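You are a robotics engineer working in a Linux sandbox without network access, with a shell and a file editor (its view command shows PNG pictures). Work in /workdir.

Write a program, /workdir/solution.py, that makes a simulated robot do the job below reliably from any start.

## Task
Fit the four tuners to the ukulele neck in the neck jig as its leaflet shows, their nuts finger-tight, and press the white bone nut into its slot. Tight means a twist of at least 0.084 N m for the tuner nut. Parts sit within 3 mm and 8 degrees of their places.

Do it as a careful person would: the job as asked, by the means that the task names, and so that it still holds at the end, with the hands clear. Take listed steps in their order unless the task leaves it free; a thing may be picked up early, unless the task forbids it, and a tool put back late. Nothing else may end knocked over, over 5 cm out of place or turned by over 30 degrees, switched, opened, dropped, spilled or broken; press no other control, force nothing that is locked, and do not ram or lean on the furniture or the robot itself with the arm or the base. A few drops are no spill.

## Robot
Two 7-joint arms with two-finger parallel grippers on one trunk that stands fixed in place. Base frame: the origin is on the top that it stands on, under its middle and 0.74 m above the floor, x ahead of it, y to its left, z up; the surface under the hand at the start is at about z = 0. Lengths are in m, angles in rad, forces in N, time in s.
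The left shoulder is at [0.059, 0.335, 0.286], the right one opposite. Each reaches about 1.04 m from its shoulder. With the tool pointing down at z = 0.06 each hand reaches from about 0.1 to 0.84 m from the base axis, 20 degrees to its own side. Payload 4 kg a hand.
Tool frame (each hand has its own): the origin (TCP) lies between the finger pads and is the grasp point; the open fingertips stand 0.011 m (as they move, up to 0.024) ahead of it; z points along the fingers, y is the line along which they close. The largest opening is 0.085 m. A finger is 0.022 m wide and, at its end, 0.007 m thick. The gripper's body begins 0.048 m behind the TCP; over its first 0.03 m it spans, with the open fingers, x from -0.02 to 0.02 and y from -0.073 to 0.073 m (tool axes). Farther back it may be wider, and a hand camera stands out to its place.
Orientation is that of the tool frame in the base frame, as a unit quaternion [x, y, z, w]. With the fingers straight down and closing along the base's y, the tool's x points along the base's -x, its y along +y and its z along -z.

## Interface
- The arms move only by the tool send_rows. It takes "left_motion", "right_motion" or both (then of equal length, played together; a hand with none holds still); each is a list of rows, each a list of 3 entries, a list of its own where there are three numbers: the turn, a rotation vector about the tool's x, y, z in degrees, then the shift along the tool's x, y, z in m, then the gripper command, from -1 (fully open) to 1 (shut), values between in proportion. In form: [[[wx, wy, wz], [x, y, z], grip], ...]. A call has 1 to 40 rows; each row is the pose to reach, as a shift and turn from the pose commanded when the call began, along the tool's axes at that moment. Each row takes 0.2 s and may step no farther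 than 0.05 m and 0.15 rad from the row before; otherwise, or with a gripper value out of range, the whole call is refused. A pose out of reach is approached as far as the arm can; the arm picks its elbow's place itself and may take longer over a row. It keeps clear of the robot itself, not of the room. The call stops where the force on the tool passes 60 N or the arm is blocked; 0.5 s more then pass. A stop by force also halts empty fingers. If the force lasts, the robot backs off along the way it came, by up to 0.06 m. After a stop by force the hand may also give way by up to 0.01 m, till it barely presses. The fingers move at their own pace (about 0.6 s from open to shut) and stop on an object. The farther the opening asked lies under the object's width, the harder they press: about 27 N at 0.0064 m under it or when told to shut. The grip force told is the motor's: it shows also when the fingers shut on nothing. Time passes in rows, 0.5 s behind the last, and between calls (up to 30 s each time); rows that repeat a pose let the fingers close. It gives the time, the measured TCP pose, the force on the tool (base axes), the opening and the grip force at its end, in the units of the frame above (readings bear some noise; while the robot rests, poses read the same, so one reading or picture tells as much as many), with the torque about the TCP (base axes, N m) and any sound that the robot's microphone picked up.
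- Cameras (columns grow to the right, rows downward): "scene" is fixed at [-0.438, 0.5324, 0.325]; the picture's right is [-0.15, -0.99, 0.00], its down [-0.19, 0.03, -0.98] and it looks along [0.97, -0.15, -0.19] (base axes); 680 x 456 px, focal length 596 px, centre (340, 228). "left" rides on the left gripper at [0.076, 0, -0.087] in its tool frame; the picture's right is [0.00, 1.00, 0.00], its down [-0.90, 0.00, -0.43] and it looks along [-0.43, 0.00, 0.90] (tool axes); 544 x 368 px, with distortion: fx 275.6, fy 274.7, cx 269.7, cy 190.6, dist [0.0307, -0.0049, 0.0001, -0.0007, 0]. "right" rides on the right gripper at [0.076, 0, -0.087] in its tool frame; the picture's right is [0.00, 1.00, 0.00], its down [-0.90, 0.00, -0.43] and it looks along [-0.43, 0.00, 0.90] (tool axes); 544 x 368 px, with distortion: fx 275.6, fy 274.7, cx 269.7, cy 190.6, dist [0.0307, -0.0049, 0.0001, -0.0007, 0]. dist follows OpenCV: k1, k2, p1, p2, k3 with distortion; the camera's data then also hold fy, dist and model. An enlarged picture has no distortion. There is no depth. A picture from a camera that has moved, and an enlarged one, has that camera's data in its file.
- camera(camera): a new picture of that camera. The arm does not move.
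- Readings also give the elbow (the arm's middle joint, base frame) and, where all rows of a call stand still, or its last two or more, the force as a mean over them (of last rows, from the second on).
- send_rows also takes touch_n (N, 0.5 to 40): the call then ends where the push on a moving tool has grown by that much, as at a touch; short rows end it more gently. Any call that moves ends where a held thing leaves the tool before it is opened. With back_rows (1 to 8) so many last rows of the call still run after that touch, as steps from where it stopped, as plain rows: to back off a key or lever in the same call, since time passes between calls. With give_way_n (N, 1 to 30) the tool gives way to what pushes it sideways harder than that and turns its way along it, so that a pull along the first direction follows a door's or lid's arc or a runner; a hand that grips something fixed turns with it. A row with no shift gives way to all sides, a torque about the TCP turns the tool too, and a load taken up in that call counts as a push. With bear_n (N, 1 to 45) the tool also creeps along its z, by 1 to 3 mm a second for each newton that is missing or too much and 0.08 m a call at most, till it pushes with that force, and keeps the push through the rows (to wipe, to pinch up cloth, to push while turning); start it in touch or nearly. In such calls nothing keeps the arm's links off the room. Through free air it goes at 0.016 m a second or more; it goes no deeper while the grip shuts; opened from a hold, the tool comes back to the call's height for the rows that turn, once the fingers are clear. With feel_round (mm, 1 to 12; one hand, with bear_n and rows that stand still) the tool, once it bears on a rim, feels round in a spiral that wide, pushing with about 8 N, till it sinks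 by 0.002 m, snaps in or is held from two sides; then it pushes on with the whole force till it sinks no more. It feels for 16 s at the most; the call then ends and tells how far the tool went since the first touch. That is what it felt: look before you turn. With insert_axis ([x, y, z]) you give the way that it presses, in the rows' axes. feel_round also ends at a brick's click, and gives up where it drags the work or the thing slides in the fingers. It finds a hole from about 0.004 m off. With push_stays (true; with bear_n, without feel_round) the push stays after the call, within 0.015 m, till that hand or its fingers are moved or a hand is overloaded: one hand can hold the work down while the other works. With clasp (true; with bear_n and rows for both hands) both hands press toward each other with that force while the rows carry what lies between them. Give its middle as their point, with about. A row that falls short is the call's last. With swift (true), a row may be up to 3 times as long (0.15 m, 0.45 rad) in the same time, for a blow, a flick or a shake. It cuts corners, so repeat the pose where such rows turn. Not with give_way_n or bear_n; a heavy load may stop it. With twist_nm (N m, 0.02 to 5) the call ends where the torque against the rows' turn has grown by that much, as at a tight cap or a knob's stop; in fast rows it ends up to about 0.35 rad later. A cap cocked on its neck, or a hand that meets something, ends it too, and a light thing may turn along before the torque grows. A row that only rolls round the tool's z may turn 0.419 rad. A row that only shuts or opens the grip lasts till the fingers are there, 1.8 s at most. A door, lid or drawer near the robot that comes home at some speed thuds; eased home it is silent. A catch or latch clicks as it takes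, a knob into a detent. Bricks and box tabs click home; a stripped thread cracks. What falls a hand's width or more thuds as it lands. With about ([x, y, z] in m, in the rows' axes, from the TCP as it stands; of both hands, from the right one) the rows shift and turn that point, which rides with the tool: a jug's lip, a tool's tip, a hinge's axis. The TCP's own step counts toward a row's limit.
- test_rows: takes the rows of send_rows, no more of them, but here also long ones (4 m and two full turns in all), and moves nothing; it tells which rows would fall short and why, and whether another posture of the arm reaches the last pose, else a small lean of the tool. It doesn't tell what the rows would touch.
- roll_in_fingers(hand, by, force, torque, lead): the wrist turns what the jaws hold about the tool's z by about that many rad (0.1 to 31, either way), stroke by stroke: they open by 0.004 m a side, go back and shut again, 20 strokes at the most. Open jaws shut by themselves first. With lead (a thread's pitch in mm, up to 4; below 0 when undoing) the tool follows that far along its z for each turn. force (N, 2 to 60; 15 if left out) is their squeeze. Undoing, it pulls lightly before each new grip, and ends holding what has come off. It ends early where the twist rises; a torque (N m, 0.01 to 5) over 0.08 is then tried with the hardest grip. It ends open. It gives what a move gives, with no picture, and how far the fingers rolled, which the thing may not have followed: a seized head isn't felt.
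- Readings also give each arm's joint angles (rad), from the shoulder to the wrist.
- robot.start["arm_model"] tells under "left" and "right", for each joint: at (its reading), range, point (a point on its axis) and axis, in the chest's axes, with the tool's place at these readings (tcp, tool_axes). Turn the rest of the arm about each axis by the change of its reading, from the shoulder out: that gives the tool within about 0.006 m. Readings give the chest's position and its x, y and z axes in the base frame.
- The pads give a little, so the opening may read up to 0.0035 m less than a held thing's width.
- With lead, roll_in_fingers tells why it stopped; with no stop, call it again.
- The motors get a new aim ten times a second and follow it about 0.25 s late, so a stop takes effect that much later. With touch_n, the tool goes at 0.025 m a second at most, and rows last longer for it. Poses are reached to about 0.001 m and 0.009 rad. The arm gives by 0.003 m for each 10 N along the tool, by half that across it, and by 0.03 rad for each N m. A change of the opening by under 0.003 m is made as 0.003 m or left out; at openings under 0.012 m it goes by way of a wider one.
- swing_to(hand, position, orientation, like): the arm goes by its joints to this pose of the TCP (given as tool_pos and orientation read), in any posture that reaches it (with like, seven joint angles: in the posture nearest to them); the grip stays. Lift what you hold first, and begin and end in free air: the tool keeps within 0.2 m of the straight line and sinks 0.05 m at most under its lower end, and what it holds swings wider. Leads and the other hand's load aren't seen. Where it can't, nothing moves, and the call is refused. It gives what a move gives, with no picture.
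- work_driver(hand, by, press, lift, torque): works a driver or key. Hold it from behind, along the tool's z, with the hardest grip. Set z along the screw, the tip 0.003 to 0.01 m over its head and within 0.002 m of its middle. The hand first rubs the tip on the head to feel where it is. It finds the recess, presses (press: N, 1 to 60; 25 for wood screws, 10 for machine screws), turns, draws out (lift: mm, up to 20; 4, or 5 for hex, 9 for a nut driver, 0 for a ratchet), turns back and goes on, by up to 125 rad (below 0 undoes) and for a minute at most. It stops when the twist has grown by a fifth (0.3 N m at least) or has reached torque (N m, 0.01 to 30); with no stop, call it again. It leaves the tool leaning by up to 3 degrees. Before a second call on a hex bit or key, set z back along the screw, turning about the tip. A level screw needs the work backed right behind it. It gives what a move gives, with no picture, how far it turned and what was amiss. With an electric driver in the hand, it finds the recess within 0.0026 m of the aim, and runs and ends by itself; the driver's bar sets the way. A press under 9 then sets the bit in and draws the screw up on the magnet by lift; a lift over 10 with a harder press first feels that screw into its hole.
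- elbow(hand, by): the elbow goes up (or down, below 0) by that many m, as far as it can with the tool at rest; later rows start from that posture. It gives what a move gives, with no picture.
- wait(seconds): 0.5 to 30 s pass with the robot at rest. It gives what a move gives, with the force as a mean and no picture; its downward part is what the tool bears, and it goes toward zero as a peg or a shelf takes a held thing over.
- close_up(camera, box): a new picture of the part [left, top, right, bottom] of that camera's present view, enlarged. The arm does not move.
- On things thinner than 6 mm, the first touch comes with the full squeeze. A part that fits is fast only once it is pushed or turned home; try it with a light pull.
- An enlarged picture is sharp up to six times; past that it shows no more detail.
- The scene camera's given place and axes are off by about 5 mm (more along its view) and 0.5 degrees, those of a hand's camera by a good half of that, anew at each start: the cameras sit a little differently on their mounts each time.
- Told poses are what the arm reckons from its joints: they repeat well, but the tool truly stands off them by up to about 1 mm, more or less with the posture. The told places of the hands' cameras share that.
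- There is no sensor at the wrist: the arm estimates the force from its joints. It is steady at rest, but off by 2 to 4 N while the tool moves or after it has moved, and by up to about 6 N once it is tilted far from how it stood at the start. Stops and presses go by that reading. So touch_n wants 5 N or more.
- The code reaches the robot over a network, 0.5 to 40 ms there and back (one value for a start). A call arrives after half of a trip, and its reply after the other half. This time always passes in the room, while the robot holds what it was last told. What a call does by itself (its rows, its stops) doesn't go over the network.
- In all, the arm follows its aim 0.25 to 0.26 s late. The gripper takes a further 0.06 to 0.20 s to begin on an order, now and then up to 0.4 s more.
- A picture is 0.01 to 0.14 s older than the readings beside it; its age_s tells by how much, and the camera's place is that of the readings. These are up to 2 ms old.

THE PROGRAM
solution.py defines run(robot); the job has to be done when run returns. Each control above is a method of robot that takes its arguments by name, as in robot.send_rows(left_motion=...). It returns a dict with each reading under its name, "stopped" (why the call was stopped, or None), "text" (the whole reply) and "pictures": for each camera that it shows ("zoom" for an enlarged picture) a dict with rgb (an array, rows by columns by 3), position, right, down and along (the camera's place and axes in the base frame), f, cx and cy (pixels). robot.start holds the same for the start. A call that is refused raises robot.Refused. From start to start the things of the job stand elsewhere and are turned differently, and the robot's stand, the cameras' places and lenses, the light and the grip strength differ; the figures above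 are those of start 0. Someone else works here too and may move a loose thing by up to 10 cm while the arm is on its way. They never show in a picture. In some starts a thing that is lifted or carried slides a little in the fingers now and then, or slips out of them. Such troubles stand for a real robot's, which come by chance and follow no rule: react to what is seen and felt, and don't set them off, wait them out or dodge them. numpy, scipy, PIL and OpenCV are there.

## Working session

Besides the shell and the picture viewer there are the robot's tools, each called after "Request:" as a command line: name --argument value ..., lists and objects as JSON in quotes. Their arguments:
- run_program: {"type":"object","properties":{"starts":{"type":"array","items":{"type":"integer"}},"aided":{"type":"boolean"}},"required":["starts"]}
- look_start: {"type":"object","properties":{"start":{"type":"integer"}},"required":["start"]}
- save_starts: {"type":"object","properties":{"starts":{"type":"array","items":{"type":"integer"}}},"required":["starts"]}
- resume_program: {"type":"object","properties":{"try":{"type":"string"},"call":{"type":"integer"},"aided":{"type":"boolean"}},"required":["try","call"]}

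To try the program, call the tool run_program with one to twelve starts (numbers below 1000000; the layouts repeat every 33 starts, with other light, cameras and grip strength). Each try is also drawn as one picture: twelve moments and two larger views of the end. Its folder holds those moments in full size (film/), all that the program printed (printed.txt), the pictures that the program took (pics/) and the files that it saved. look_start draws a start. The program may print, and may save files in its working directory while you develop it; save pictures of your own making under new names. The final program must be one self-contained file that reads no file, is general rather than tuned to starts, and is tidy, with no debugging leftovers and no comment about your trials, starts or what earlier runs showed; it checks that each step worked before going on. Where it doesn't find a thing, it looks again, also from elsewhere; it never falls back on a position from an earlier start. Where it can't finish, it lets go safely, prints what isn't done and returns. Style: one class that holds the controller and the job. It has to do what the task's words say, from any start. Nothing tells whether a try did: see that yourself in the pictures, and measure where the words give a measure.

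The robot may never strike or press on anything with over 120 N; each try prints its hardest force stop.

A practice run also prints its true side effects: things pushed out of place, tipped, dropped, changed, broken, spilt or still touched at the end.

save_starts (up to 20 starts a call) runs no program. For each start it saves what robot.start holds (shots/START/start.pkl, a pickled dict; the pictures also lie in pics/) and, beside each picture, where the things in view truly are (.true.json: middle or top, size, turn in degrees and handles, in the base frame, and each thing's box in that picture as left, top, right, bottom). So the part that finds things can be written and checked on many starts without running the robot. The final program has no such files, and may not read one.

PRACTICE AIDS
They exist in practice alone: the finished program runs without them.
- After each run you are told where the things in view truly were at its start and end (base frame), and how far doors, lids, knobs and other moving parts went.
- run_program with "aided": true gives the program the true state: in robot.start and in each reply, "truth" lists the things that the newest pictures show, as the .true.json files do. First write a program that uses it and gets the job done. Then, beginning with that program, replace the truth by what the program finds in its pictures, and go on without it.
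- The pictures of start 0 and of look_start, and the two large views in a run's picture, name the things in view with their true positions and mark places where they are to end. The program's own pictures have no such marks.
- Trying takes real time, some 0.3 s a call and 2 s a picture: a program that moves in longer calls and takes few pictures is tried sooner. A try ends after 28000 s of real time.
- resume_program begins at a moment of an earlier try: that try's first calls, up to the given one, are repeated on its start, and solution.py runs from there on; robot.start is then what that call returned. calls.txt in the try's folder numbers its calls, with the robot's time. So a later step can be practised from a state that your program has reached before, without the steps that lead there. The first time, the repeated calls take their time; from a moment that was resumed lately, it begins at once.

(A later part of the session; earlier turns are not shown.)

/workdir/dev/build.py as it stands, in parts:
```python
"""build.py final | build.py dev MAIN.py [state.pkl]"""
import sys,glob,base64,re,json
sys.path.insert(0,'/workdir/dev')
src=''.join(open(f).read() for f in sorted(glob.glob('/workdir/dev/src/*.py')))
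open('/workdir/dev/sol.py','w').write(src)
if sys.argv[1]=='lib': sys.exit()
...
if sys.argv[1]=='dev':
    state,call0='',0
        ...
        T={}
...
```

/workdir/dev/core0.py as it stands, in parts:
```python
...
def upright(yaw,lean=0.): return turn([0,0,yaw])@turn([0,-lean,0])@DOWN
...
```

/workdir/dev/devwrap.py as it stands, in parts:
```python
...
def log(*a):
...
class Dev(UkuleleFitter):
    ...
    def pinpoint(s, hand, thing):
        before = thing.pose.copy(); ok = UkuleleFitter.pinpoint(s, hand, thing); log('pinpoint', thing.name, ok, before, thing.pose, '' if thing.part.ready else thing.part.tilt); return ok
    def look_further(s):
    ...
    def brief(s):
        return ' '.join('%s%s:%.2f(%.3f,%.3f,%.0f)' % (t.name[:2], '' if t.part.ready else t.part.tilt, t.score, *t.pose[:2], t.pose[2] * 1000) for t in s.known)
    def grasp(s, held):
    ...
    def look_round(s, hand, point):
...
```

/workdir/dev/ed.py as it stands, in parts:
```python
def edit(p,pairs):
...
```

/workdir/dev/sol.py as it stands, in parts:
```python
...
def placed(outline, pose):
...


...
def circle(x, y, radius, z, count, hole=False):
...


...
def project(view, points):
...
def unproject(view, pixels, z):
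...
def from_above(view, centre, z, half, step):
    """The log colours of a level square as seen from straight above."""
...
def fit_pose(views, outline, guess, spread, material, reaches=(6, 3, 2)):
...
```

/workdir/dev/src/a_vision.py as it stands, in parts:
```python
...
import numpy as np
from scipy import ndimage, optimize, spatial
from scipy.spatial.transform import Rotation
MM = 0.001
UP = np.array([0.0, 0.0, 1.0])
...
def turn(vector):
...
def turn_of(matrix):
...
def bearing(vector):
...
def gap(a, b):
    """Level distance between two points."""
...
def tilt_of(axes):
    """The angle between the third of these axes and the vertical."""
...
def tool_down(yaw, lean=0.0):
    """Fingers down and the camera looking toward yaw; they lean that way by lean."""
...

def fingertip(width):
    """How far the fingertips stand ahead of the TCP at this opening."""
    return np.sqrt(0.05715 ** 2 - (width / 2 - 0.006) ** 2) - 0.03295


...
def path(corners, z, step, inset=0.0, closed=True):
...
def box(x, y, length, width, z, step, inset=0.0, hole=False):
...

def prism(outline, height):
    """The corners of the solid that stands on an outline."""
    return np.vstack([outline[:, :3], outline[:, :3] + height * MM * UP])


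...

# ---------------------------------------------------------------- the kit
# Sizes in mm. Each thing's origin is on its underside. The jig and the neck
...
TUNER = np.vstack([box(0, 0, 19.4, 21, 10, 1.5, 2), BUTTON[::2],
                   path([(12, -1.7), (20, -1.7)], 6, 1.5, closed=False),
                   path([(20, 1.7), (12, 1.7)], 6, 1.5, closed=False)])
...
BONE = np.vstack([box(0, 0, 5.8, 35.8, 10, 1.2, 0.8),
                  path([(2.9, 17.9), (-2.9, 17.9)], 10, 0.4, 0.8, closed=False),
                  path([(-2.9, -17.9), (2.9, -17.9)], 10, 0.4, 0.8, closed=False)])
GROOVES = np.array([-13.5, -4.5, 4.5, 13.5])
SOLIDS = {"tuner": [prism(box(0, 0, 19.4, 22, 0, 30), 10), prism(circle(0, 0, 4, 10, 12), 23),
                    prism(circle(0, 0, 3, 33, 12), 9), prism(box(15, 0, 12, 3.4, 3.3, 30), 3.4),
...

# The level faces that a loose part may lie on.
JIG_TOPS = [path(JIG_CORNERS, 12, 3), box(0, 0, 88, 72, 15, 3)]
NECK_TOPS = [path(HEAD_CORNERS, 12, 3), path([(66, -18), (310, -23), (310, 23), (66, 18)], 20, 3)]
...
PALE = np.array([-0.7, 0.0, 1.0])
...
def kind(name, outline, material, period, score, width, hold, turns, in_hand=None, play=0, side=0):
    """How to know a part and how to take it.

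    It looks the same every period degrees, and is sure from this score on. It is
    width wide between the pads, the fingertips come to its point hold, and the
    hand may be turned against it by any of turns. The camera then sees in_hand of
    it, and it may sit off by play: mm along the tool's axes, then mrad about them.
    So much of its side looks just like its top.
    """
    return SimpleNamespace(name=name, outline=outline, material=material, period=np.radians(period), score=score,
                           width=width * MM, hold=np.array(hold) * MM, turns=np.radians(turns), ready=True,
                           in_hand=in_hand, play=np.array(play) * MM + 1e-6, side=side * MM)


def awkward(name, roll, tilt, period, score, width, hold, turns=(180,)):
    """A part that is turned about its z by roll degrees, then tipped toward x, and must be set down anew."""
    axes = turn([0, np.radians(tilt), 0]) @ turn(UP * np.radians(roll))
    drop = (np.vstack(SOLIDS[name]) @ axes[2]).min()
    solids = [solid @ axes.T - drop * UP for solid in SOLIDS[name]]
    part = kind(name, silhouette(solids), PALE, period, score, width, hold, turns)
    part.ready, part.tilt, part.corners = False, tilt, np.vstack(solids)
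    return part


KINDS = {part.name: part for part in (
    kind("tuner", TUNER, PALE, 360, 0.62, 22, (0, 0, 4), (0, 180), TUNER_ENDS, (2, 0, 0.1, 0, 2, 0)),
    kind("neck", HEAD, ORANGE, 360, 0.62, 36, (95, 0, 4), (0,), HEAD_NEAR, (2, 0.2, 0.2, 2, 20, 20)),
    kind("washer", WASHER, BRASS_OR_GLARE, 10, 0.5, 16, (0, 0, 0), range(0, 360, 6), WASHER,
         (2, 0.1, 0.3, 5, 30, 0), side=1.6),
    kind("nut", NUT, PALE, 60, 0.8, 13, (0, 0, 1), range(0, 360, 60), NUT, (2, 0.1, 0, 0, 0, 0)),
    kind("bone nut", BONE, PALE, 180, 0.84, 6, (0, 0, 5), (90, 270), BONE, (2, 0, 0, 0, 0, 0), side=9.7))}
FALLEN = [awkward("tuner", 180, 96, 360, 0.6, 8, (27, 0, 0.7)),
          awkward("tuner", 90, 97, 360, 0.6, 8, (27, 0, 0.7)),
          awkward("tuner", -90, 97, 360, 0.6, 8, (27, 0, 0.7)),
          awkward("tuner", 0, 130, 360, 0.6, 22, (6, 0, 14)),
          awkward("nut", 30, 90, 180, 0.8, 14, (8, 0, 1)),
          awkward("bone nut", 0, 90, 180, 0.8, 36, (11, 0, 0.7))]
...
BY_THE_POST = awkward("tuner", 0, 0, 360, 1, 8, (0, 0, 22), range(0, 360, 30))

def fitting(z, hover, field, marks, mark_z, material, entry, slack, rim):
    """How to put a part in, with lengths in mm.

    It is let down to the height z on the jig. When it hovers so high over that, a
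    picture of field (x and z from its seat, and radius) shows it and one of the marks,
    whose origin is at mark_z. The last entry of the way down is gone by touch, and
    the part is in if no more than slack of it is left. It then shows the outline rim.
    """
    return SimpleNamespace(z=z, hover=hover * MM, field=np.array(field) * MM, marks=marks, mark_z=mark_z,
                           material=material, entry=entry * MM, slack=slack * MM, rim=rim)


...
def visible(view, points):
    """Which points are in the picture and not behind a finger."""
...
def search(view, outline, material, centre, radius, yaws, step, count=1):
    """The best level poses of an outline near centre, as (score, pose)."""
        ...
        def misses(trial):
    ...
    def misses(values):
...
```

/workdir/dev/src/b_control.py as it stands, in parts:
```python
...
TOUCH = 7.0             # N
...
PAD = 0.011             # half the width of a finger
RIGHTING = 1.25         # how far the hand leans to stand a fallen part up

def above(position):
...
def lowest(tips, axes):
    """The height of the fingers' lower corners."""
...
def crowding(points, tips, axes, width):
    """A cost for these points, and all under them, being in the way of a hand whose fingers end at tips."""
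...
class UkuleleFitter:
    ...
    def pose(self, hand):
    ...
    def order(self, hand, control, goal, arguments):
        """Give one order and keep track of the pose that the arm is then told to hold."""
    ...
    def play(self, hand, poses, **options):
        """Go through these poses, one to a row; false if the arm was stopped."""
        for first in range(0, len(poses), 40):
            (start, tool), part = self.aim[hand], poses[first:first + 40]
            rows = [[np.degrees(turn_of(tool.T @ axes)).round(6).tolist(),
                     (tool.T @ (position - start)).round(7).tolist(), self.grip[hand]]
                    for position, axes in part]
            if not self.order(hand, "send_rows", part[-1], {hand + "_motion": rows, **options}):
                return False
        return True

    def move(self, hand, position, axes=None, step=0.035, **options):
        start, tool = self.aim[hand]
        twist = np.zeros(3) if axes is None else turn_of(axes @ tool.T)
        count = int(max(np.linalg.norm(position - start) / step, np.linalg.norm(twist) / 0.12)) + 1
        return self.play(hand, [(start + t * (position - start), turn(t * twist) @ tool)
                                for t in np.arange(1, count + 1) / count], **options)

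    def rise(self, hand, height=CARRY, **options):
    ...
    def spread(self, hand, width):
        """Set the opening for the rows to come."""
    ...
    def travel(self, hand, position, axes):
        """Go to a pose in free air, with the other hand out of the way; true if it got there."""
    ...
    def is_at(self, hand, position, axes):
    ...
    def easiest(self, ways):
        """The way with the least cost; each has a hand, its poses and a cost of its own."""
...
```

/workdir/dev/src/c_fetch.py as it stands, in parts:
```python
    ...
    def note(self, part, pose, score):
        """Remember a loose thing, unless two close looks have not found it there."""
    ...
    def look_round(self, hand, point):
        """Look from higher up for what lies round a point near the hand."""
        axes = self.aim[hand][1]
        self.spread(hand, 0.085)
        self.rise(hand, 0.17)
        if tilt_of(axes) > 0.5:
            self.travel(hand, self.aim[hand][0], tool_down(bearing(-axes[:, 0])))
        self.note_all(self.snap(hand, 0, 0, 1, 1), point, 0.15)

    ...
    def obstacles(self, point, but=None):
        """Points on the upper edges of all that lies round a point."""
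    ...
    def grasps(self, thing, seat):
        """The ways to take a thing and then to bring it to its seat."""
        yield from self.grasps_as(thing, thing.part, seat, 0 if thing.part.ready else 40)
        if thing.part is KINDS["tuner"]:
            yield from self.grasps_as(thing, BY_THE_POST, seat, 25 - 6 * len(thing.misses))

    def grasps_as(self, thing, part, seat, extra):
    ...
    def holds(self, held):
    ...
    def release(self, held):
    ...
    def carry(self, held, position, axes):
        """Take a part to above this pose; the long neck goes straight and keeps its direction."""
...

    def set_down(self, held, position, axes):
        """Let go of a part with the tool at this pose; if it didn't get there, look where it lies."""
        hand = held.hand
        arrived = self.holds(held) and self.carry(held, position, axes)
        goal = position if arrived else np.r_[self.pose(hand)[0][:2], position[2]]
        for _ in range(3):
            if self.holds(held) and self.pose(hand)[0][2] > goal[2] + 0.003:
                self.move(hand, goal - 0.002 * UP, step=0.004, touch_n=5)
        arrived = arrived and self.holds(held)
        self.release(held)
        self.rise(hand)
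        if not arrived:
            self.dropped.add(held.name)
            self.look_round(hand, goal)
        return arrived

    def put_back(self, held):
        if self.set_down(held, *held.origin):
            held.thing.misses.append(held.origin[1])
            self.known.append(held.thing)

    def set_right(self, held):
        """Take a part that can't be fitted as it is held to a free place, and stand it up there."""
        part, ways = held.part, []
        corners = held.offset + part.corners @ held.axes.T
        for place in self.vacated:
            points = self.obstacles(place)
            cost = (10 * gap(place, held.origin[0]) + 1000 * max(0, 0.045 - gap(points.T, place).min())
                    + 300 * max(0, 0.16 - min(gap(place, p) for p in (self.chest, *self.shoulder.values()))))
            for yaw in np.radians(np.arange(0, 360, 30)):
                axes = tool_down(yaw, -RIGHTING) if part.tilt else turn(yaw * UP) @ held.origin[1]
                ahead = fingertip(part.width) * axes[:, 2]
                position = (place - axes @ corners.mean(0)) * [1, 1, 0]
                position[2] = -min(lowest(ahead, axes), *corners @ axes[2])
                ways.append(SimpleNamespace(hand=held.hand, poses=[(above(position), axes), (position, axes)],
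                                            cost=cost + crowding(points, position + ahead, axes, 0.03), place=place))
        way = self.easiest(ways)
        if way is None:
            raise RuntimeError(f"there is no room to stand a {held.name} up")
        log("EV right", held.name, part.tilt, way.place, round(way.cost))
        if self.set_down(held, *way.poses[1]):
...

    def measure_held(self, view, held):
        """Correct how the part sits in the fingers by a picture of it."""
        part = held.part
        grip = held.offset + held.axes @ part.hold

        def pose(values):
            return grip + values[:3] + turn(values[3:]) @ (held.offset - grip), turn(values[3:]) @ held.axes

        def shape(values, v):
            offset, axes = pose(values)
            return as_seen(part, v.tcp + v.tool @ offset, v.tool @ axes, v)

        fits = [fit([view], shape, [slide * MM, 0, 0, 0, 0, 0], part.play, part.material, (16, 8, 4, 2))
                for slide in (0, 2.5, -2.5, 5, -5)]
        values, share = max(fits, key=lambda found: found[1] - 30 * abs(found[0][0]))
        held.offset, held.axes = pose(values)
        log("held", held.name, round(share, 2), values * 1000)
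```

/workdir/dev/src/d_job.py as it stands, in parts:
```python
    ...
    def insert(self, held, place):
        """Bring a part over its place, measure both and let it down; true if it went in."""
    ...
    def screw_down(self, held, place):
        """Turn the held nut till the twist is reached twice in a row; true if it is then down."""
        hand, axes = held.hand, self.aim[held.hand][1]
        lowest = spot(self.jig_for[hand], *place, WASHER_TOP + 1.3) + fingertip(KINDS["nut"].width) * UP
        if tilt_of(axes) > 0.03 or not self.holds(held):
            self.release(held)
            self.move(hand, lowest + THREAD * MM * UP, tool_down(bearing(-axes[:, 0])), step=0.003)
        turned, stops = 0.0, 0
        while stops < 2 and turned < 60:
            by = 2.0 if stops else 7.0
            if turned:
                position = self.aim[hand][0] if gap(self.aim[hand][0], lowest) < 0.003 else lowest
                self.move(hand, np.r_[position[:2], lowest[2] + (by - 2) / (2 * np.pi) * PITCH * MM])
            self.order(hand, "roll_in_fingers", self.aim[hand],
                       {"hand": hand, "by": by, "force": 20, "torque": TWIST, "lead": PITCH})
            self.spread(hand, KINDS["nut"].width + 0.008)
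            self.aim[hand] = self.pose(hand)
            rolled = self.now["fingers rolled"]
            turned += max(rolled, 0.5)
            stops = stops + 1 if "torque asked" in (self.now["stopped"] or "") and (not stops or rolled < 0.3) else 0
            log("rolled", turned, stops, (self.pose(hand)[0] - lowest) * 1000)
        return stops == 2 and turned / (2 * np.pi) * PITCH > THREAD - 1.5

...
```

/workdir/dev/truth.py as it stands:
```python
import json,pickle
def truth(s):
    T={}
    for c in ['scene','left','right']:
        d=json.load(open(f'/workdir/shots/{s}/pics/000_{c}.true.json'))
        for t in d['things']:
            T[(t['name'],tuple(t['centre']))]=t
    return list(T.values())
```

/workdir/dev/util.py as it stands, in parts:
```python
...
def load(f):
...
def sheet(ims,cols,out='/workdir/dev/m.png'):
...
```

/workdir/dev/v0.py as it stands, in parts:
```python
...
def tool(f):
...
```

View /workdir/dev/m.png

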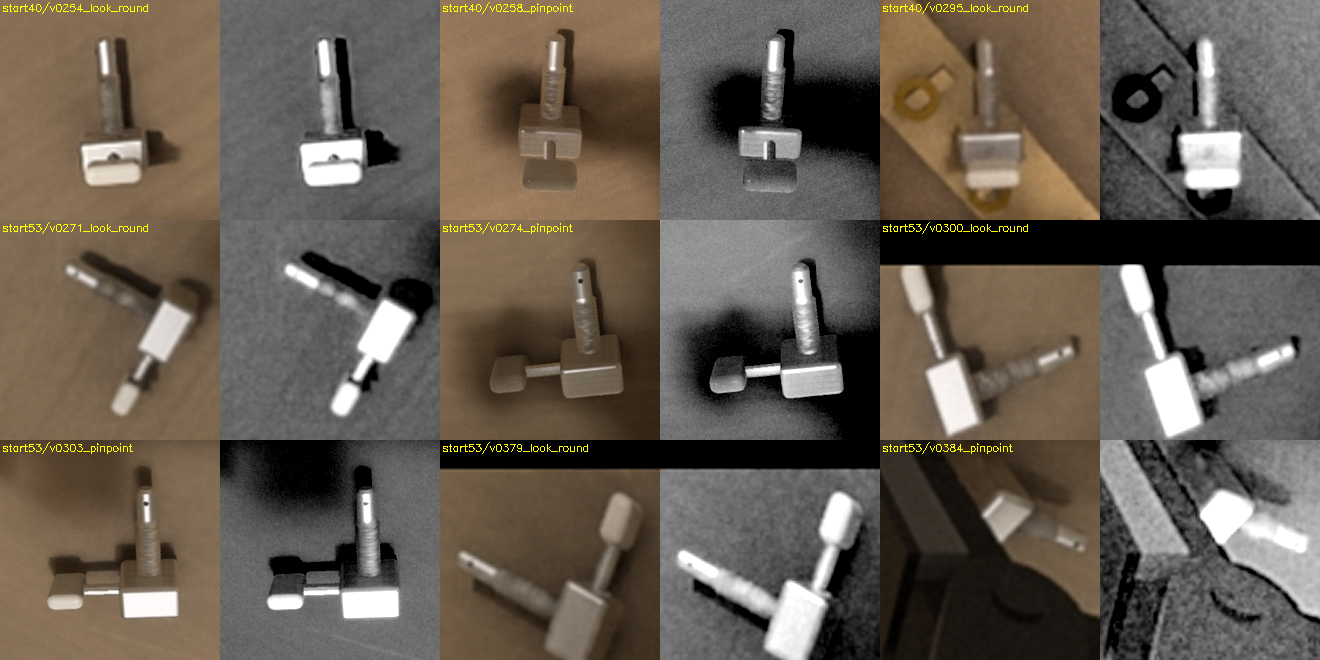

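```bash
cd /workdir/dev; cp -r src /tmp/src_ctx_a; cat ed.py; cat > /tmp/e1.py <<'EOF'
import sys; sys.path.insert(0,'/workdir/dev')
from ed import edit
import re
p='/workdir/dev/src/a_vision.py'; s=open(p).read()
a=s.index('def prism('); b=s.index('# ---------------------------------------------------------------- the kit')
s=s[:a]+s[b:]
a=s.index('SOLIDS = '); b=s.index('\n# The level faces that')
s=s[:a]+'''
# Parts that have fallen over have their underside at x = 0 and their top toward x.
LYING_POST = path([(14, -3.6), (33, -3.6), (34, -2.6), (41, -2.6), (41, 2.6), (34, 2.6), (33, 3.6), (14, 3.6)],
                  11, 1.2, closed=False)
TUNER_ON_BACK = np.vstack([LYING_POST, box(5, 0, 10, 21, 19.4, 1.2, 1), box(5, 0, 5.6, 16, 43.5, 1.5, 1.5)])
TUNER_ON_SIDE = [np.vstack([LYING_POST, box(5, 0, 10, 19, 22, 1.2, 1), box(5, 27.6 * side, 5.6, 13, 19, 1.5, 1.5),
                            box(5, 16 * side, 3.4, 8, 12, 1.5, 1)]) for side in (-1, 1)]
NUT_ON_EDGE = box(3, 0, 6, 13, 10, 0.8, 0.8)
BONE_ON_SIDE = np.vstack([box(5, 0, 10, 35.8, 5.8, 1.2, 0.8),
                          path([(10, 17.9), (0, 17.9)], 5.8, 0.6, 0.8, closed=False),
                          path([(0, -17.9), (10, -17.9)], 5.8, 0.6, 0.8, closed=False)])
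'''+s[b:]
a=s.index('def awkward('); b=s.index('KINDS = ')
s=s[:a]+'''def awkward(name, outline, period, score, width, hold, turns=(180,), fallen=True):
    """A way to take a part only to set it down anew, and to stand it up if it has fallen."""
    part = kind(name, outline, PALE, period, score, width, hold, turns)
    part.ready, part.fallen = False, fallen
    return part


'''+s[b:]
a=s.index('FALLEN = '); b=s.index('def fitting(')
s=s[:a]+'''FALLEN = [awkward("tuner", outline, 360, 0.62, 8, (27, 0, 0.7)) for outline in (TUNER_ON_BACK, *TUNER_ON_SIDE)]
FALLEN += [awkward("nut", NUT_ON_EDGE, 180, 0.8, 14, (11, 0, 1)),
           awkward("bone nut", BONE_ON_SIDE, 180, 0.86, 36, (12, 0, 0.7))]
UPSIDE_DOWN = awkward("bone nut", BONE, 180, 1, 36, (8, 0, 3))
# How to take a part out of a place where its usual hold fails.
KINDS["tuner"].instead = awkward("tuner", TUNER, 360, 1, 8, (0, 0, 22), range(0, 360, 30), fallen=False)
FALLEN[-1].instead = awkward("bone nut", BONE_ON_SIDE, 180, 1, 10, (5, 0, 0.7), (90, 270), fallen=False)


'''+s[b:]
s=s.replace("from scipy import ndimage, optimize, spatial","from scipy import ndimage, optimize")
s=s.replace('''width=width * MM, hold=np.array(hold) * MM, turns=np.radians(turns), ready=True,
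                           in_hand=in_hand,''','''width=width * MM, hold=np.array(hold) * MM, turns=np.radians(turns), ready=True,
                           instead=None, in_hand=in_hand,''')
s=s.replace('''def fingertip(width):''','''def upright(axes):
    """The same yaw of the tool with its fingers straight down."""
    return tool_down(bearing(axes[:, 1]) - np.pi / 2)


def fingertip(width):''')
open(p,'w').write(s)
edit('b_control.py',[
('''        for first in range(0, len(poses), 40):
            (start, tool), part = self.aim[hand], poses[first:first + 40]
            rows = [[np.degrees(turn_of(tool.T @ axes)).round(6).tolist(),
                     (tool.T @ (position - start)).round(7).tolist(), self.grip[hand]]
                    for position, axes in part]
            if not self.order(hand, "send_rows", part[-1], {hand + "_motion": rows, **options}):
                return False
        return True
''','''        start, tool = self.aim[hand]
        rows = [[np.degrees(turn_of(tool.T @ axes)).round(6).tolist(),
                 (tool.T @ (position - start)).round(7).tolist(), self.grip[hand]] for position, axes in poses]
        return self.order(hand, "send_rows", poses[-1], {hand + "_motion": rows, **options})
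'''),
("count = int(max(np.linalg.norm(position - start) / step, np.linalg.norm(twist) / 0.12)) + 1",
 "count = min(40, int(max(np.linalg.norm(position - start) / step, np.linalg.norm(twist) / 0.12)) + 1)"),
])
edit('c_fetch.py',[
('''        axes = self.aim[hand][1]
        self.spread(hand, 0.085)
        self.rise(hand, 0.17)
        if tilt_of(axes) > 0.5:
            self.travel(hand, self.aim[hand][0], tool_down(bearing(-axes[:, 0])))
''','''        self.spread(hand, 0.085)
        self.rise(hand, 0.17)
'''),
('''        if thing.part is KINDS["tuner"]:
            yield from self.grasps_as(thing, BY_THE_POST, seat, 25 - 6 * len(thing.misses))
''','''        if thing.part.instead:
            yield from self.grasps_as(thing, thing.part.instead, seat,
                                      (25 if thing.part.ready else 55) - 6 * len(thing.misses))
'''),
])
p='/workdir/dev/src/c_fetch.py'; s=open(p).read()
a=s.index('    def set_down('); b=s.index('    def measure_held(')
s=s[:a]+'''    def set_down(self, held, position, axes):
        """Let go of a part with the tool at this pose; false if it is lost or the hand did not get there."""
        hand, approach = held.hand, upright(axes) if tilt_of(axes) > STEEP else axes
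        arrived = self.holds(held) and self.carry(held, position, approach)
        if arrived:
            self.move(hand, above(position), axes)
            arrived = self.is_at(hand, above(position), axes) and self.holds(held)
        if arrived:
            self.move(hand, position - 0.0005 * UP, step=0.004, touch_n=2 * TOUCH)
            arrived = self.holds(held)
            self.release(held)
            self.rise(hand)
        if tilt_of(self.aim[hand][1]) > STEEP:
            self.move(hand, self.aim[hand][0], upright(self.aim[hand][1]))
        return arrived

    def put_back(self, held):
        """Return a part to where it was taken from, or else find out where it has got to."""
        hand = held.hand
        if self.set_down(held, *held.origin):
            held.thing.misses.append(held.origin[1])
            self.known.append(held.thing)
            return
        below = self.pose(hand)[0] * [1, 1, 0]
        if self.holds(held):
            self.move(hand, below, step=0.004, touch_n=TOUCH)
        self.release(held)
        self.dropped.add(held.name)
        self.look_round(hand, below)

    def set_right(self, held):
        """Take a part that can't be fitted as it is held to a free place, and stand it up there."""
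        ways = []
        for place in self.vacated:
            points = self.obstacles(place)
            cost = (10 * gap(place, held.origin[0]) + 1000 * max(0, 0.045 - gap(points.T, place).min())
                    + 300 * max(0, 0.16 - min(gap(place, p) for p in (self.chest, *self.shoulder.values()))))
            for yaw in np.radians(np.arange(0, 360, 30)):
                postures = ([tool_down(yaw, -share * RIGHTING) for share in (0, 0.5, 1)] if held.part.fallen
                            else [turn(yaw * UP) @ held.origin[1]])
                axes = postures[-1]
                ahead = fingertip(held.part.width) * axes[:, 2]
                position = place * [1, 1, 0] - axes @ held.offset
                position[2] = max(position[2], -lowest(ahead, axes))
                ways.append(SimpleNamespace(hand=held.hand, place=place,
                                            poses=[(above(position), a) for a in postures] + [(position, axes)],
                                            cost=cost + crowding(points, position + ahead, axes, 0.03)))
        way = self.easiest(ways)
        log("EV right", held.name, held.part.fallen, way and (way.place, round(way.cost)))
        self.dropped.add(held.name)
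        if way and self.set_down(held, *way.poses[-1]):
            self.note(KINDS[held.name], np.r_[way.place, bearing(-way.poses[0][1][:, 0])], 0)
        else:
            self.put_back(held)

'''+s[b:]
open(p,'w').write(s)
edit('b_control.py',[("RIGHTING = 1.25 ","STEEP = 0.6             # a greater lean is made only above the place that needs it\nRIGHTING = 1.25 ")])
edit('d_job.py',[("tool_down(bearing(-axes[:, 0])), step=0.003","upright(axes), step=0.003")])
EOF
python3 /tmp/e1.py; sed -i "s/thing.part.tilt/thing.part.fallen/; s/t.part.tilt/t.part.fallen/" devwrap.py
cat > t21.py <<'EOF'
from util import *
rows=pickle.load(open('/workdir/dev/fallen.pkl','rb'))
N={'ukulele tuner':'tuner','tuner nut':'nut','white bone nut':'bone nut'}
for f,t in rows:
    name=N.get(t['name']); 
    if name is None or t['tilt']==180: continue
    v=load(f); c=np.array(t['centre'])
    if not visible(v,c[None])[0]: continue
    z=0.006 if abs(c[2]-0.028)<0.002 else 0
    out=[]
    for step,ys in ((0.0012,12),(0.0006,4)):
        out.append([round(search(v,p.outline,PALE,np.r_[c[:2],z],0.03,np.arange(0,p.period-0.01,np.radians(ys)),step)[0][0],2) for p in [KINDS[name]]+[p for p in FALLEN if p.name==name]])
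    print(v.name,name,c[2],*out)
EOF
python3 t21.py
```

```text
def edit(p,pairs):
    p='/workdir/dev/src/'+p if '/' not in p else p
    s=open(p).read()
    for a,b in pairs:
        assert s.count(a)==1,(s.count(a),a); s=s.replace(a,b)
    open(p,'w').write(s)
024_start53/v0343_look_round nut 0.007 [0.21, 0.8] [0.24, 0.74]
026_start35/v0177_pinpoint bone nut 0.009 [0.8, 0.86] [0.68, 0.9]
026_start35/v0180_pinpoint bone nut 0.009 [0.8, 0.9] [0.68, 0.95]
026_start35/v0193_pinpoint bone nut 0.003 [0.77, 0.92] [0.68, 0.94]
026_start35/v0224_look_round bone nut 0.003 [0.86, 0.94] [0.66, 0.94]
026_start35/v0227_pinpoint bone nut 0.003 [0.89, 0.95] [0.67, 0.97]
026_start35/v0267_look_round bone nut 0.003 [0.84, 0.93] [0.67, 0.94]
026_start35/v0283_pinpoint bone nut 0.003 [0.84, 0.93] [0.79, 0.97]
026_start40/v0206_pinpoint bone nut 0.003 [0.74, 0.95] [0.68, 0.95]
026_start40/v0209_pinpoint bone nut 0.003 [0.81, 0.96] [0.71, 0.97]
026_start40/v0254_look_round tuner 0.022 [0.51, 0.76, 0.55, 0.58] [0.45, 0.7, 0.49, 0.51]
026_start40/v0258_pinpoint tuner 0.022 [0.51, 0.65, 0.53, 0.61] [0.44, 0.62, 0.55, 0.6]
026_start40/v0295_look_round tuner 0.028 [0.67, 0.71, 0.5, 0.53] [0.64, 0.72, 0.51, 0.55]
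026_start40/v0347_look_round tuner 0.028 [0.45, 0.7, 0.59, 0.57] [0.45, 0.69, 0.55, 0.54]
026_start40/v0382_look_round tuner 0.028 [0.52, 0.75, 0.58, 0.59] [0.46, 0.71, 0.53, 0.56]
026_start40/v0396_look_round tuner 0.028 [0.47, 0.75, 0.6, 0.55] [0.46, 0.71, 0.56, 0.55]
026_start49/v0140_look_round bone nut 0.003 [0.8, 0.94] [0.66, 0.94]
026_start49/v0145_pinpoint bone nut 0.003 [0.86, 0.94] [0.67, 0.97]
026_start49/v0151_pinpoint bone nut 0.003 [0.86, 0.94] [0.67, 0.97]
026_start49/v0157_pinpoint bone nut 0.003 [0.87, 0.93] [0.67, 0.97]
026_start49/v0163_pinpoint bone nut 0.003 [0.86, 0.94] [0.67, 0.97]
026_start49/v0169_pinpoint bone nut 0.003 [0.86, 0.94] [0.67, 0.97]
026_start49/v0175_pinpoint bone nut 0.003 [0.87, 0.94] [0.68, 0.97]
026_start49/v0181_pinpoint bone nut 0.003 [0.87, 0.94] [0.68, 0.97]
026_start49/v0187_pinpoint bone nut 0.003 [0.86, 0.94] [0.67, 0.97]
026_start49/v0193_pinpoint bone nut 0.003 [0.87, 0.94] [0.67, 0.97]
026_start49/v0199_pinpoint bone nut 0.003 [0.87, 0.94] [0.67, 0.97]
026_start49/v0214_pinpoint bone nut 0.003 [0.86, 0.94] [0.67, 0.97]
026_start53/v0112_look_round bone nut 0.003 [0.86, 0.94] [0.68, 0.95]
026_start53/v0115_pinpoint bone nut 0.003 [0.89, 0.95] [0.67, 0.97]
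026_start53/v0118_pinpoint bone nut 0.003 [0.85, 0.95] [0.73, 0.96]
026_start53/v0131_pinpoint bone nut 0.003 [0.84, 0.92] [0.69, 0.96]
026_start53/v0134_pinpoint bone nut 0.003 [0.82, 0.93] [0.73, 0.96]
026_start53/v0159_pinpoint bone nut 0.003 [0.85, 0.91] [0.72, 0.96]
026_start53/v0162_pinpoint bone nut 0.003 [0.83, 0.91] [0.74, 0.96]
026_start53/v0202_look_round bone nut 0.003 [0.82, 0.94] [0.67, 0.95]
026_start53/v0205_pinpoint bone nut 0.003 [0.88, 0.93] [0.8, 0.97]
026_start53/v0271_look_round tuner 0.011 [0.51, 0.82, 0.63, 0.79] [0.47, 0.77, 0.61, 0.82]
026_start53/v0274_pinpoint tuner 0.011 [0.61, 0.72, 0.62, 0.79] [0.5, 0.73, 0.66, 0.84]
026_start53/v0300_look_round tuner 0.011 [0.48, 0.76, 0.59, 0.75] [0.45, 0.69, 0.56, 0.74]
026_start53/v0303_pinpoint tuner 0.011 [0.52, 0.67, 0.6, 0.85] [0.45, 0.61, 0.57, 0.8]
026_start53/v0305_look_round tuner 0.011 [0.5, 0.62, 0.6, 0.84] [0.46, 0.53, 0.55, 0.78]
026_start53/v0308_pinpoint tuner 0.011 [0.53, 0.68, 0.6, 0.86] [0.46, 0.6, 0.58, 0.81]
026_start53/v0310_look_round tuner 0.011 [0.51, 0.6, 0.6, 0.83] [0.46, 0.51, 0.56, 0.77]
026_start53/v0379_look_round tuner 0.011 [0.45, 0.62, 0.82, 0.6] [0.41, 0.6, 0.85, 0.59]
026_start53/v0392_pinpoint tuner 0.011 [0.62, 0.7, 0.86, 0.65] [0.59, 0.67, 0.89, 0.68]
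```

```bash
cd /workdir/dev; cat > t22.py <<'EOF'
from util import *
rows=pickle.load(open('/workdir/dev/fallen.pkl','rb'))
N={'ukulele tuner':'tuner','tuner nut':'nut','white bone nut':'bone nut'}
ims=[]
for f,t in rows:
    name=N.get(t['name'])
    if not any(k in f for k in ('024_start53/v0343','40/v0254','40/v0258','40/v0347','53/v0274','53/v0300')) or name not in ('nut','tuner') or t['tilt']!=90: continue
    v=load(f); c=np.array(t['centre'])
    z=0.006 if abs(c[2]-0.028)<0.002 else 0
    s,pose,p=max([(*search(v,p.outline,PALE,np.r_[c[:2],z],0.03,np.arange(0,p.period-0.01,np.radians(4)),0.0006)[0],p) for p in FALLEN if p.name==name],key=lambda x:x[0])
    pose=fit_pose([v], p.outline, pose, [0.001, 0.001, 1e-6, 0.05], PALE, (4, 3, 2))[0]
    q=project(v,c); r=(0.036 if name=='tuner' else 0.016)*v.f/np.linalg.norm(c-v.eye); H=160
    M=np.array([[H/r,0,H-H/r*q[0]],[0,H/r,H-H/r*q[1]]])
    im=np.clip(cv2.warpAffine(v.rgb,M,(2*H,2*H),flags=cv2.INTER_CUBIC)*1.4,0,255).astype(np.uint8)[:,:,::-1].copy()
    for e in project(v,placed(p.outline,pose)[:,:3]): cv2.circle(im,tuple(np.round(M@np.r_[e,1]).astype(int).tolist()),1,(0,255,0),-1)
    cv2.putText(im,'%s %.2f'%(v.name[4:],s),(2,11),0,0.35,(0,255,255),1); ims.append(im)
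sheet(ims,3)
EOF
python3 t22.py
```

```text
(no output)
```

View /workdir/dev/m.png

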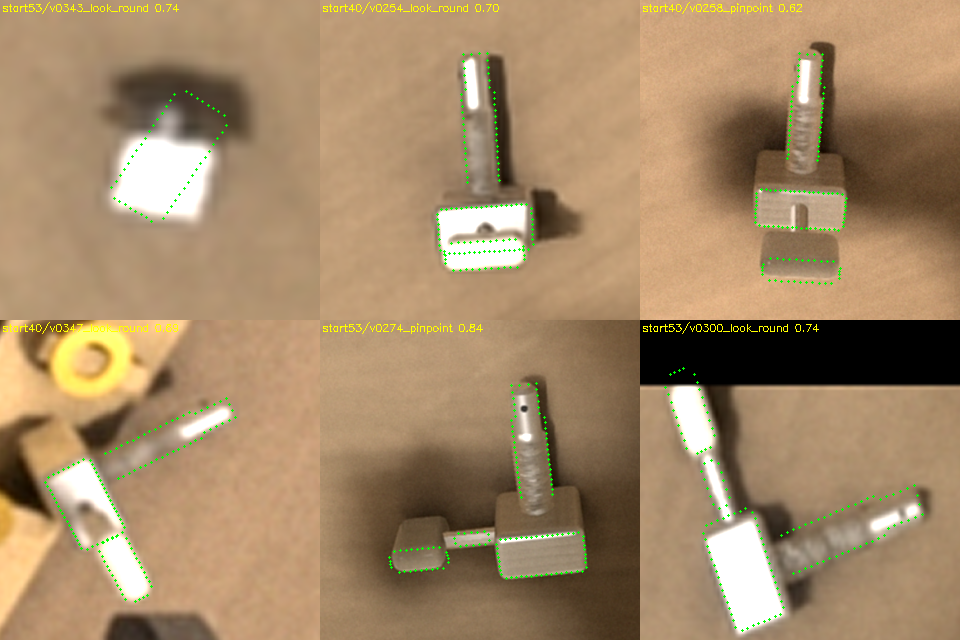

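```bash
cd /workdir/dev; cat > t23.py <<'EOF'
from util import *
from multiprocessing import Pool
rows=pickle.load(open('/workdir/dev/fallen.pkl','rb'))
N={'ukulele tuner':'tuner','tuner nut':'nut','white bone nut':'bone nut'}
T=np.vstack([LYING_POST, box(5, 0, 10, 20, 20.7, 1, 1)])
NE=box(3,0,6,7.4,13,0.6,0.7)
forms={'T':(T,360),'back':(TUNER_ON_BACK,360),'s0':(TUNER_ON_SIDE[0],360),'s1':(TUNER_ON_SIDE[1],360),'nut':(NE,180),'bone':(BONE_ON_SIDE,180)}
def true(row):
    f,t=row; name=N.get(t['name'])
    if name not in('tuner','nut') or t['tilt']==180: return
    v=load(f); c=np.array(t['centre'])
    if not visible(v,c[None])[0]: return
    z=0.006 if abs(c[2]-0.028)<0.002 else 0
    return name[0],[round(search(v,T if name=='tuner' else NE,PALE,np.r_[c[:2],z],0.03,np.radians(np.arange(0,360,ys)),step)[0][0],2) for step,ys in ((0.0012,12),(0.0006,4))]
def false(f):
    v=load(f); out=[]
    centre=unproject(v,np.array(v.size)/2,0)
    fallen=[np.array(t['centre']) for t in v.truth or [] if t.get('tilt',0)>40 and t['name'] in N]
    for k,(o,per) in forms.items():
        for s,p in search(v,o,PALE,centre,0.2,np.radians(np.arange(0,per,12)),0.0012,3):
            if not any(gap(p,c)<0.035 for c in fallen):
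                near=min([(gap(p,np.array(t['centre'])),t['name']) for t in v.truth or [] if 'centre' in t]+[(0.035,'-')])[1]
                out.append((k,round(s,2),near,v.name,p)); break
    return out
with Pool(4) as P:
    print([r for r in P.map(true,rows) if r])
    fs=sorted(glob.glob('/workdir/runs/024_start*/v*_look_further.pkl'))[::2]+sorted(glob.glob('/workdir/runs/02[46]_start*/v*_look_round.pkl'))[::2]
    R=sum(P.map(false,fs),[])
print(len(fs))
for k in forms:
    r=sorted([x for x in R if x[0]==k],key=lambda x:-x[1])
    print(k,[(x[1],x[2][-9:]) for x in r[:8]],'median',r[len(r)//2][1])
pickle.dump(R,open('false.pkl','wb'))
EOF
nproc; time python3 t23.py
```

```text
2
[('n', [0.92, 0.92]), ('t', [0.82, 0.73]), ('t', [0.89, 0.88]), ('t', [0.73, 0.75]), ('t', [0.78, 0.75]), ('t', [0.78, 0.74]), ('t', [0.78, 0.73]), ('t', [0.89, 0.87]), ('t', [0.88, 0.9]), ('t', [0.84, 0.79]), ('t', [0.85, 0.8]), ('t', [0.85, 0.79]), ('t', [0.85, 0.81]), ('t', [0.84, 0.79]), ('t', [0.88, 0.88]), ('t', [0.9, 0.91])]
175
T [(0.78, 'ele tuner'), (0.77, 'ele tuner'), (0.76, 'ele tuner'), (0.76, 'ele tuner'), (0.76, 'ele tuner'), (0.76, 'ele tuner'), (0.75, 'ele tuner'), (0.74, 'ele tuner')] median 0.59
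back [(0.76, 'ele tuner'), (0.75, '-'), (0.74, '-'), (0.74, 'ele tuner'), (0.73, 'ele tuner'), (0.72, '-'), (0.72, 'ele tuner'), (0.71, 'le spacer')] median 0.57
s0 [(0.68, '-'), (0.67, '-'), (0.63, 'le spacer'), (0.62, 'le spacer'), (0.62, 'le spacer'), (0.61, '-'), (0.61, 'le spacer'), (0.6, '-')] median 0.48
s1 [(0.68, '-'), (0.67, '-'), (0.65, 'le spacer'), (0.65, 'le spacer'), (0.61, 'le spacer'), (0.6, '-'), (0.6, '-'), (0.58, 'ele tuner')] median 0.48
nut [(0.93, 'er washer'), (0.93, 'er washer'), (0.92, 'er washer'), (0.92, 'er washer'), (0.92, 'er washer'), (0.92, 'er washer'), (0.92, 'er washer'), (0.92, 'er washer')] median 0.89
bone [(0.88, 'er washer'), (0.85, ' bone nut'), (0.83, ' bone nut'), (0.83, ' bone nut'), (0.82, '-'), (0.82, '-'), (0.81, '-'), (0.81, 'er washer')] median 0.68
real	3m33.976s
user	6m51.950s
sys	0m9.705s
```

```bash
cd /workdir/dev; cat > t24.py <<'EOF'
from util import *
from multiprocessing import Pool
N={'ukulele tuner':'tuner','tuner nut':'nut','white bone nut':'bone nut'}
def specks(view, centre, radius):
    step = 0.0007
    colours, points, seen = from_above(view, centre, centre[2], int(radius / step), step)
    shade=ndimage.gaussian_filter(colours @ PALE,1)
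    usual=cv2.resize(ndimage.median_filter(shade[::6,::6],9),shade.shape)
    labels, count = ndimage.label(shade > usual + 0.14)
    out=[]
    for k,sl in enumerate(ndimage.find_objects(labels),1):
        m=labels[sl]==k; a=m.sum()*0.49
        if 35<a<200 and max(m.shape)*0.7<20 and seen[sl].all():
            out.append((points[sl][m].mean(0),a,(shade-usual)[sl][m].max()))
    return out
def false(f):
    v=load(f); out=[]
    centre=unproject(v,np.array(v.size)/2,0.01)
    for p,a,c in specks(v,centre,0.2):
        near=min([(gap(p,np.array(t['centre'])),t['name']+str(t.get('tilt',''))) for t in v.truth or [] if 'centre' in t]+[(0.035,'-')])[1]
        s=search(v,box(0,0,6,7.4,13,0.6,0.7),PALE,p*[1,1,0],0.004,np.radians(np.arange(0,180,12)),0.0012)[0][0]
        out.append((near,round(a),round(c,2),round(s,2),v.name,p))
    return out
with Pool(2) as P:
    fs=sorted(glob.glob('/workdir/runs/024_start*/v*_look_further.pkl'))[::4]+sorted(glob.glob('/workdir/runs/02[46]_start*/v*_look_round.pkl'))[::3]+['/workdir/runs/024_start53/v0343_look_round.pkl']
    R=P.map(false,fs)
print(len(fs),R[-1]); R=sum(R,[])
import collections
for k,n in collections.Counter(r[0] for r in R).most_common():
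    x=[r for r in R if r[0]==k]; print(k,n,'>.85:',sum(r[3]>0.85 for r in x),'area',np.percentile([r[1] for r in x],[10,50,90]),'contrast',np.percentile([r[2] for r in x],[10,50,90]))
pickle.dump(R,open('false.pkl','wb'))
EOF
time python3 t24.py
```

```text
94 [('-', 48, np.float64(0.62), 0.87, '024_start53/v0343_look_round', array([0.4874, 0.1896, 0.01  ])), ('tuner nut0', 142, np.float64(0.55), 0.69, '024_start53/v0343_look_round', array([0.5436, 0.1935, 0.01  ])), ('-', 62, np.float64(0.6), 0.89, '024_start53/v0343_look_round', array([0.2903, 0.197 , 0.01  ])), ('tuner nut90', 100, np.float64(0.56), 0.92, '024_start53/v0343_look_round', array([0.4485, 0.3117, 0.01  ])), ('-', 56, np.float64(0.53), 0.9, '024_start53/v0343_look_round', array([0.5267, 0.434 , 0.01  ]))]
- 175 >.85: 94 area [ 39.  61. 103.] contrast [0.19  0.54  0.666]
tuner nut0 114 >.85: 10 area [ 95.6 142.  176.7] contrast [0.43  0.56  0.637]
ukulele tuner0 48 >.85: 15 area [ 38.  113.5 185. ] contrast [0.42  0.52  0.593]
brass tuner washer0 23 >.85: 17 area [ 36.   44.  106.6] contrast [0.322 0.56  0.696]
ukulele tuner90 5 >.85: 0 area [53.6 76.  87.8] contrast [0.424 0.44  0.45 ]
maple spacer0 4 >.85: 0 area [ 58.5  86.5 105.4] contrast [0.216 0.23  0.314]
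tuner nut180 4 >.85: 0 area [112.5 153.  173.9] contrast [0.386 0.475 0.487]
tuner nut90 3 >.85: 3 area [74.4 84.  96.8] contrast [0.374 0.55  0.558]
bar magnet0 1 >.85: 0 area [115. 115. 115.] contrast [0.69 0.69 0.69]
real	0m15.345s
user	0m27.673s
sys	0m2.254s
```

```bash
cd /workdir/dev; cat > t25.py <<'EOF'
from util import *
R=pickle.load(open('false.pkl','rb'))
x=[r for r in R if r[3]>0.85 and r[1]>62 and r[0] in('-','tuner nut90','brass tuner washer0')]
print(len(x)); ims=[]
for r in x[::max(1,len(x)//40)][:40]+[r for r in x if r[0]=='tuner nut90']:
    v=load('/workdir/runs/'+r[4]+'.pkl'); c=r[5]; q=project(v,c); rr=0.03*v.f/np.linalg.norm(c-v.eye); H=55
    M=np.array([[H/rr,0,H-H/rr*q[0]],[0,H/rr,H-H/rr*q[1]]])
    im=np.clip(cv2.warpAffine(v.rgb,M,(2*H,2*H),flags=cv2.INTER_CUBIC),0,255).astype(np.uint8)[:,:,::-1].copy()
    cv2.putText(im,'%s %d %.2f'%(r[0][-2:],r[1],r[3]),(2,11),0,0.35,(0,255,255),1); ims.append(im)
sheet(ims,11)
EOF
python3 t25.py
```

```text
40
```

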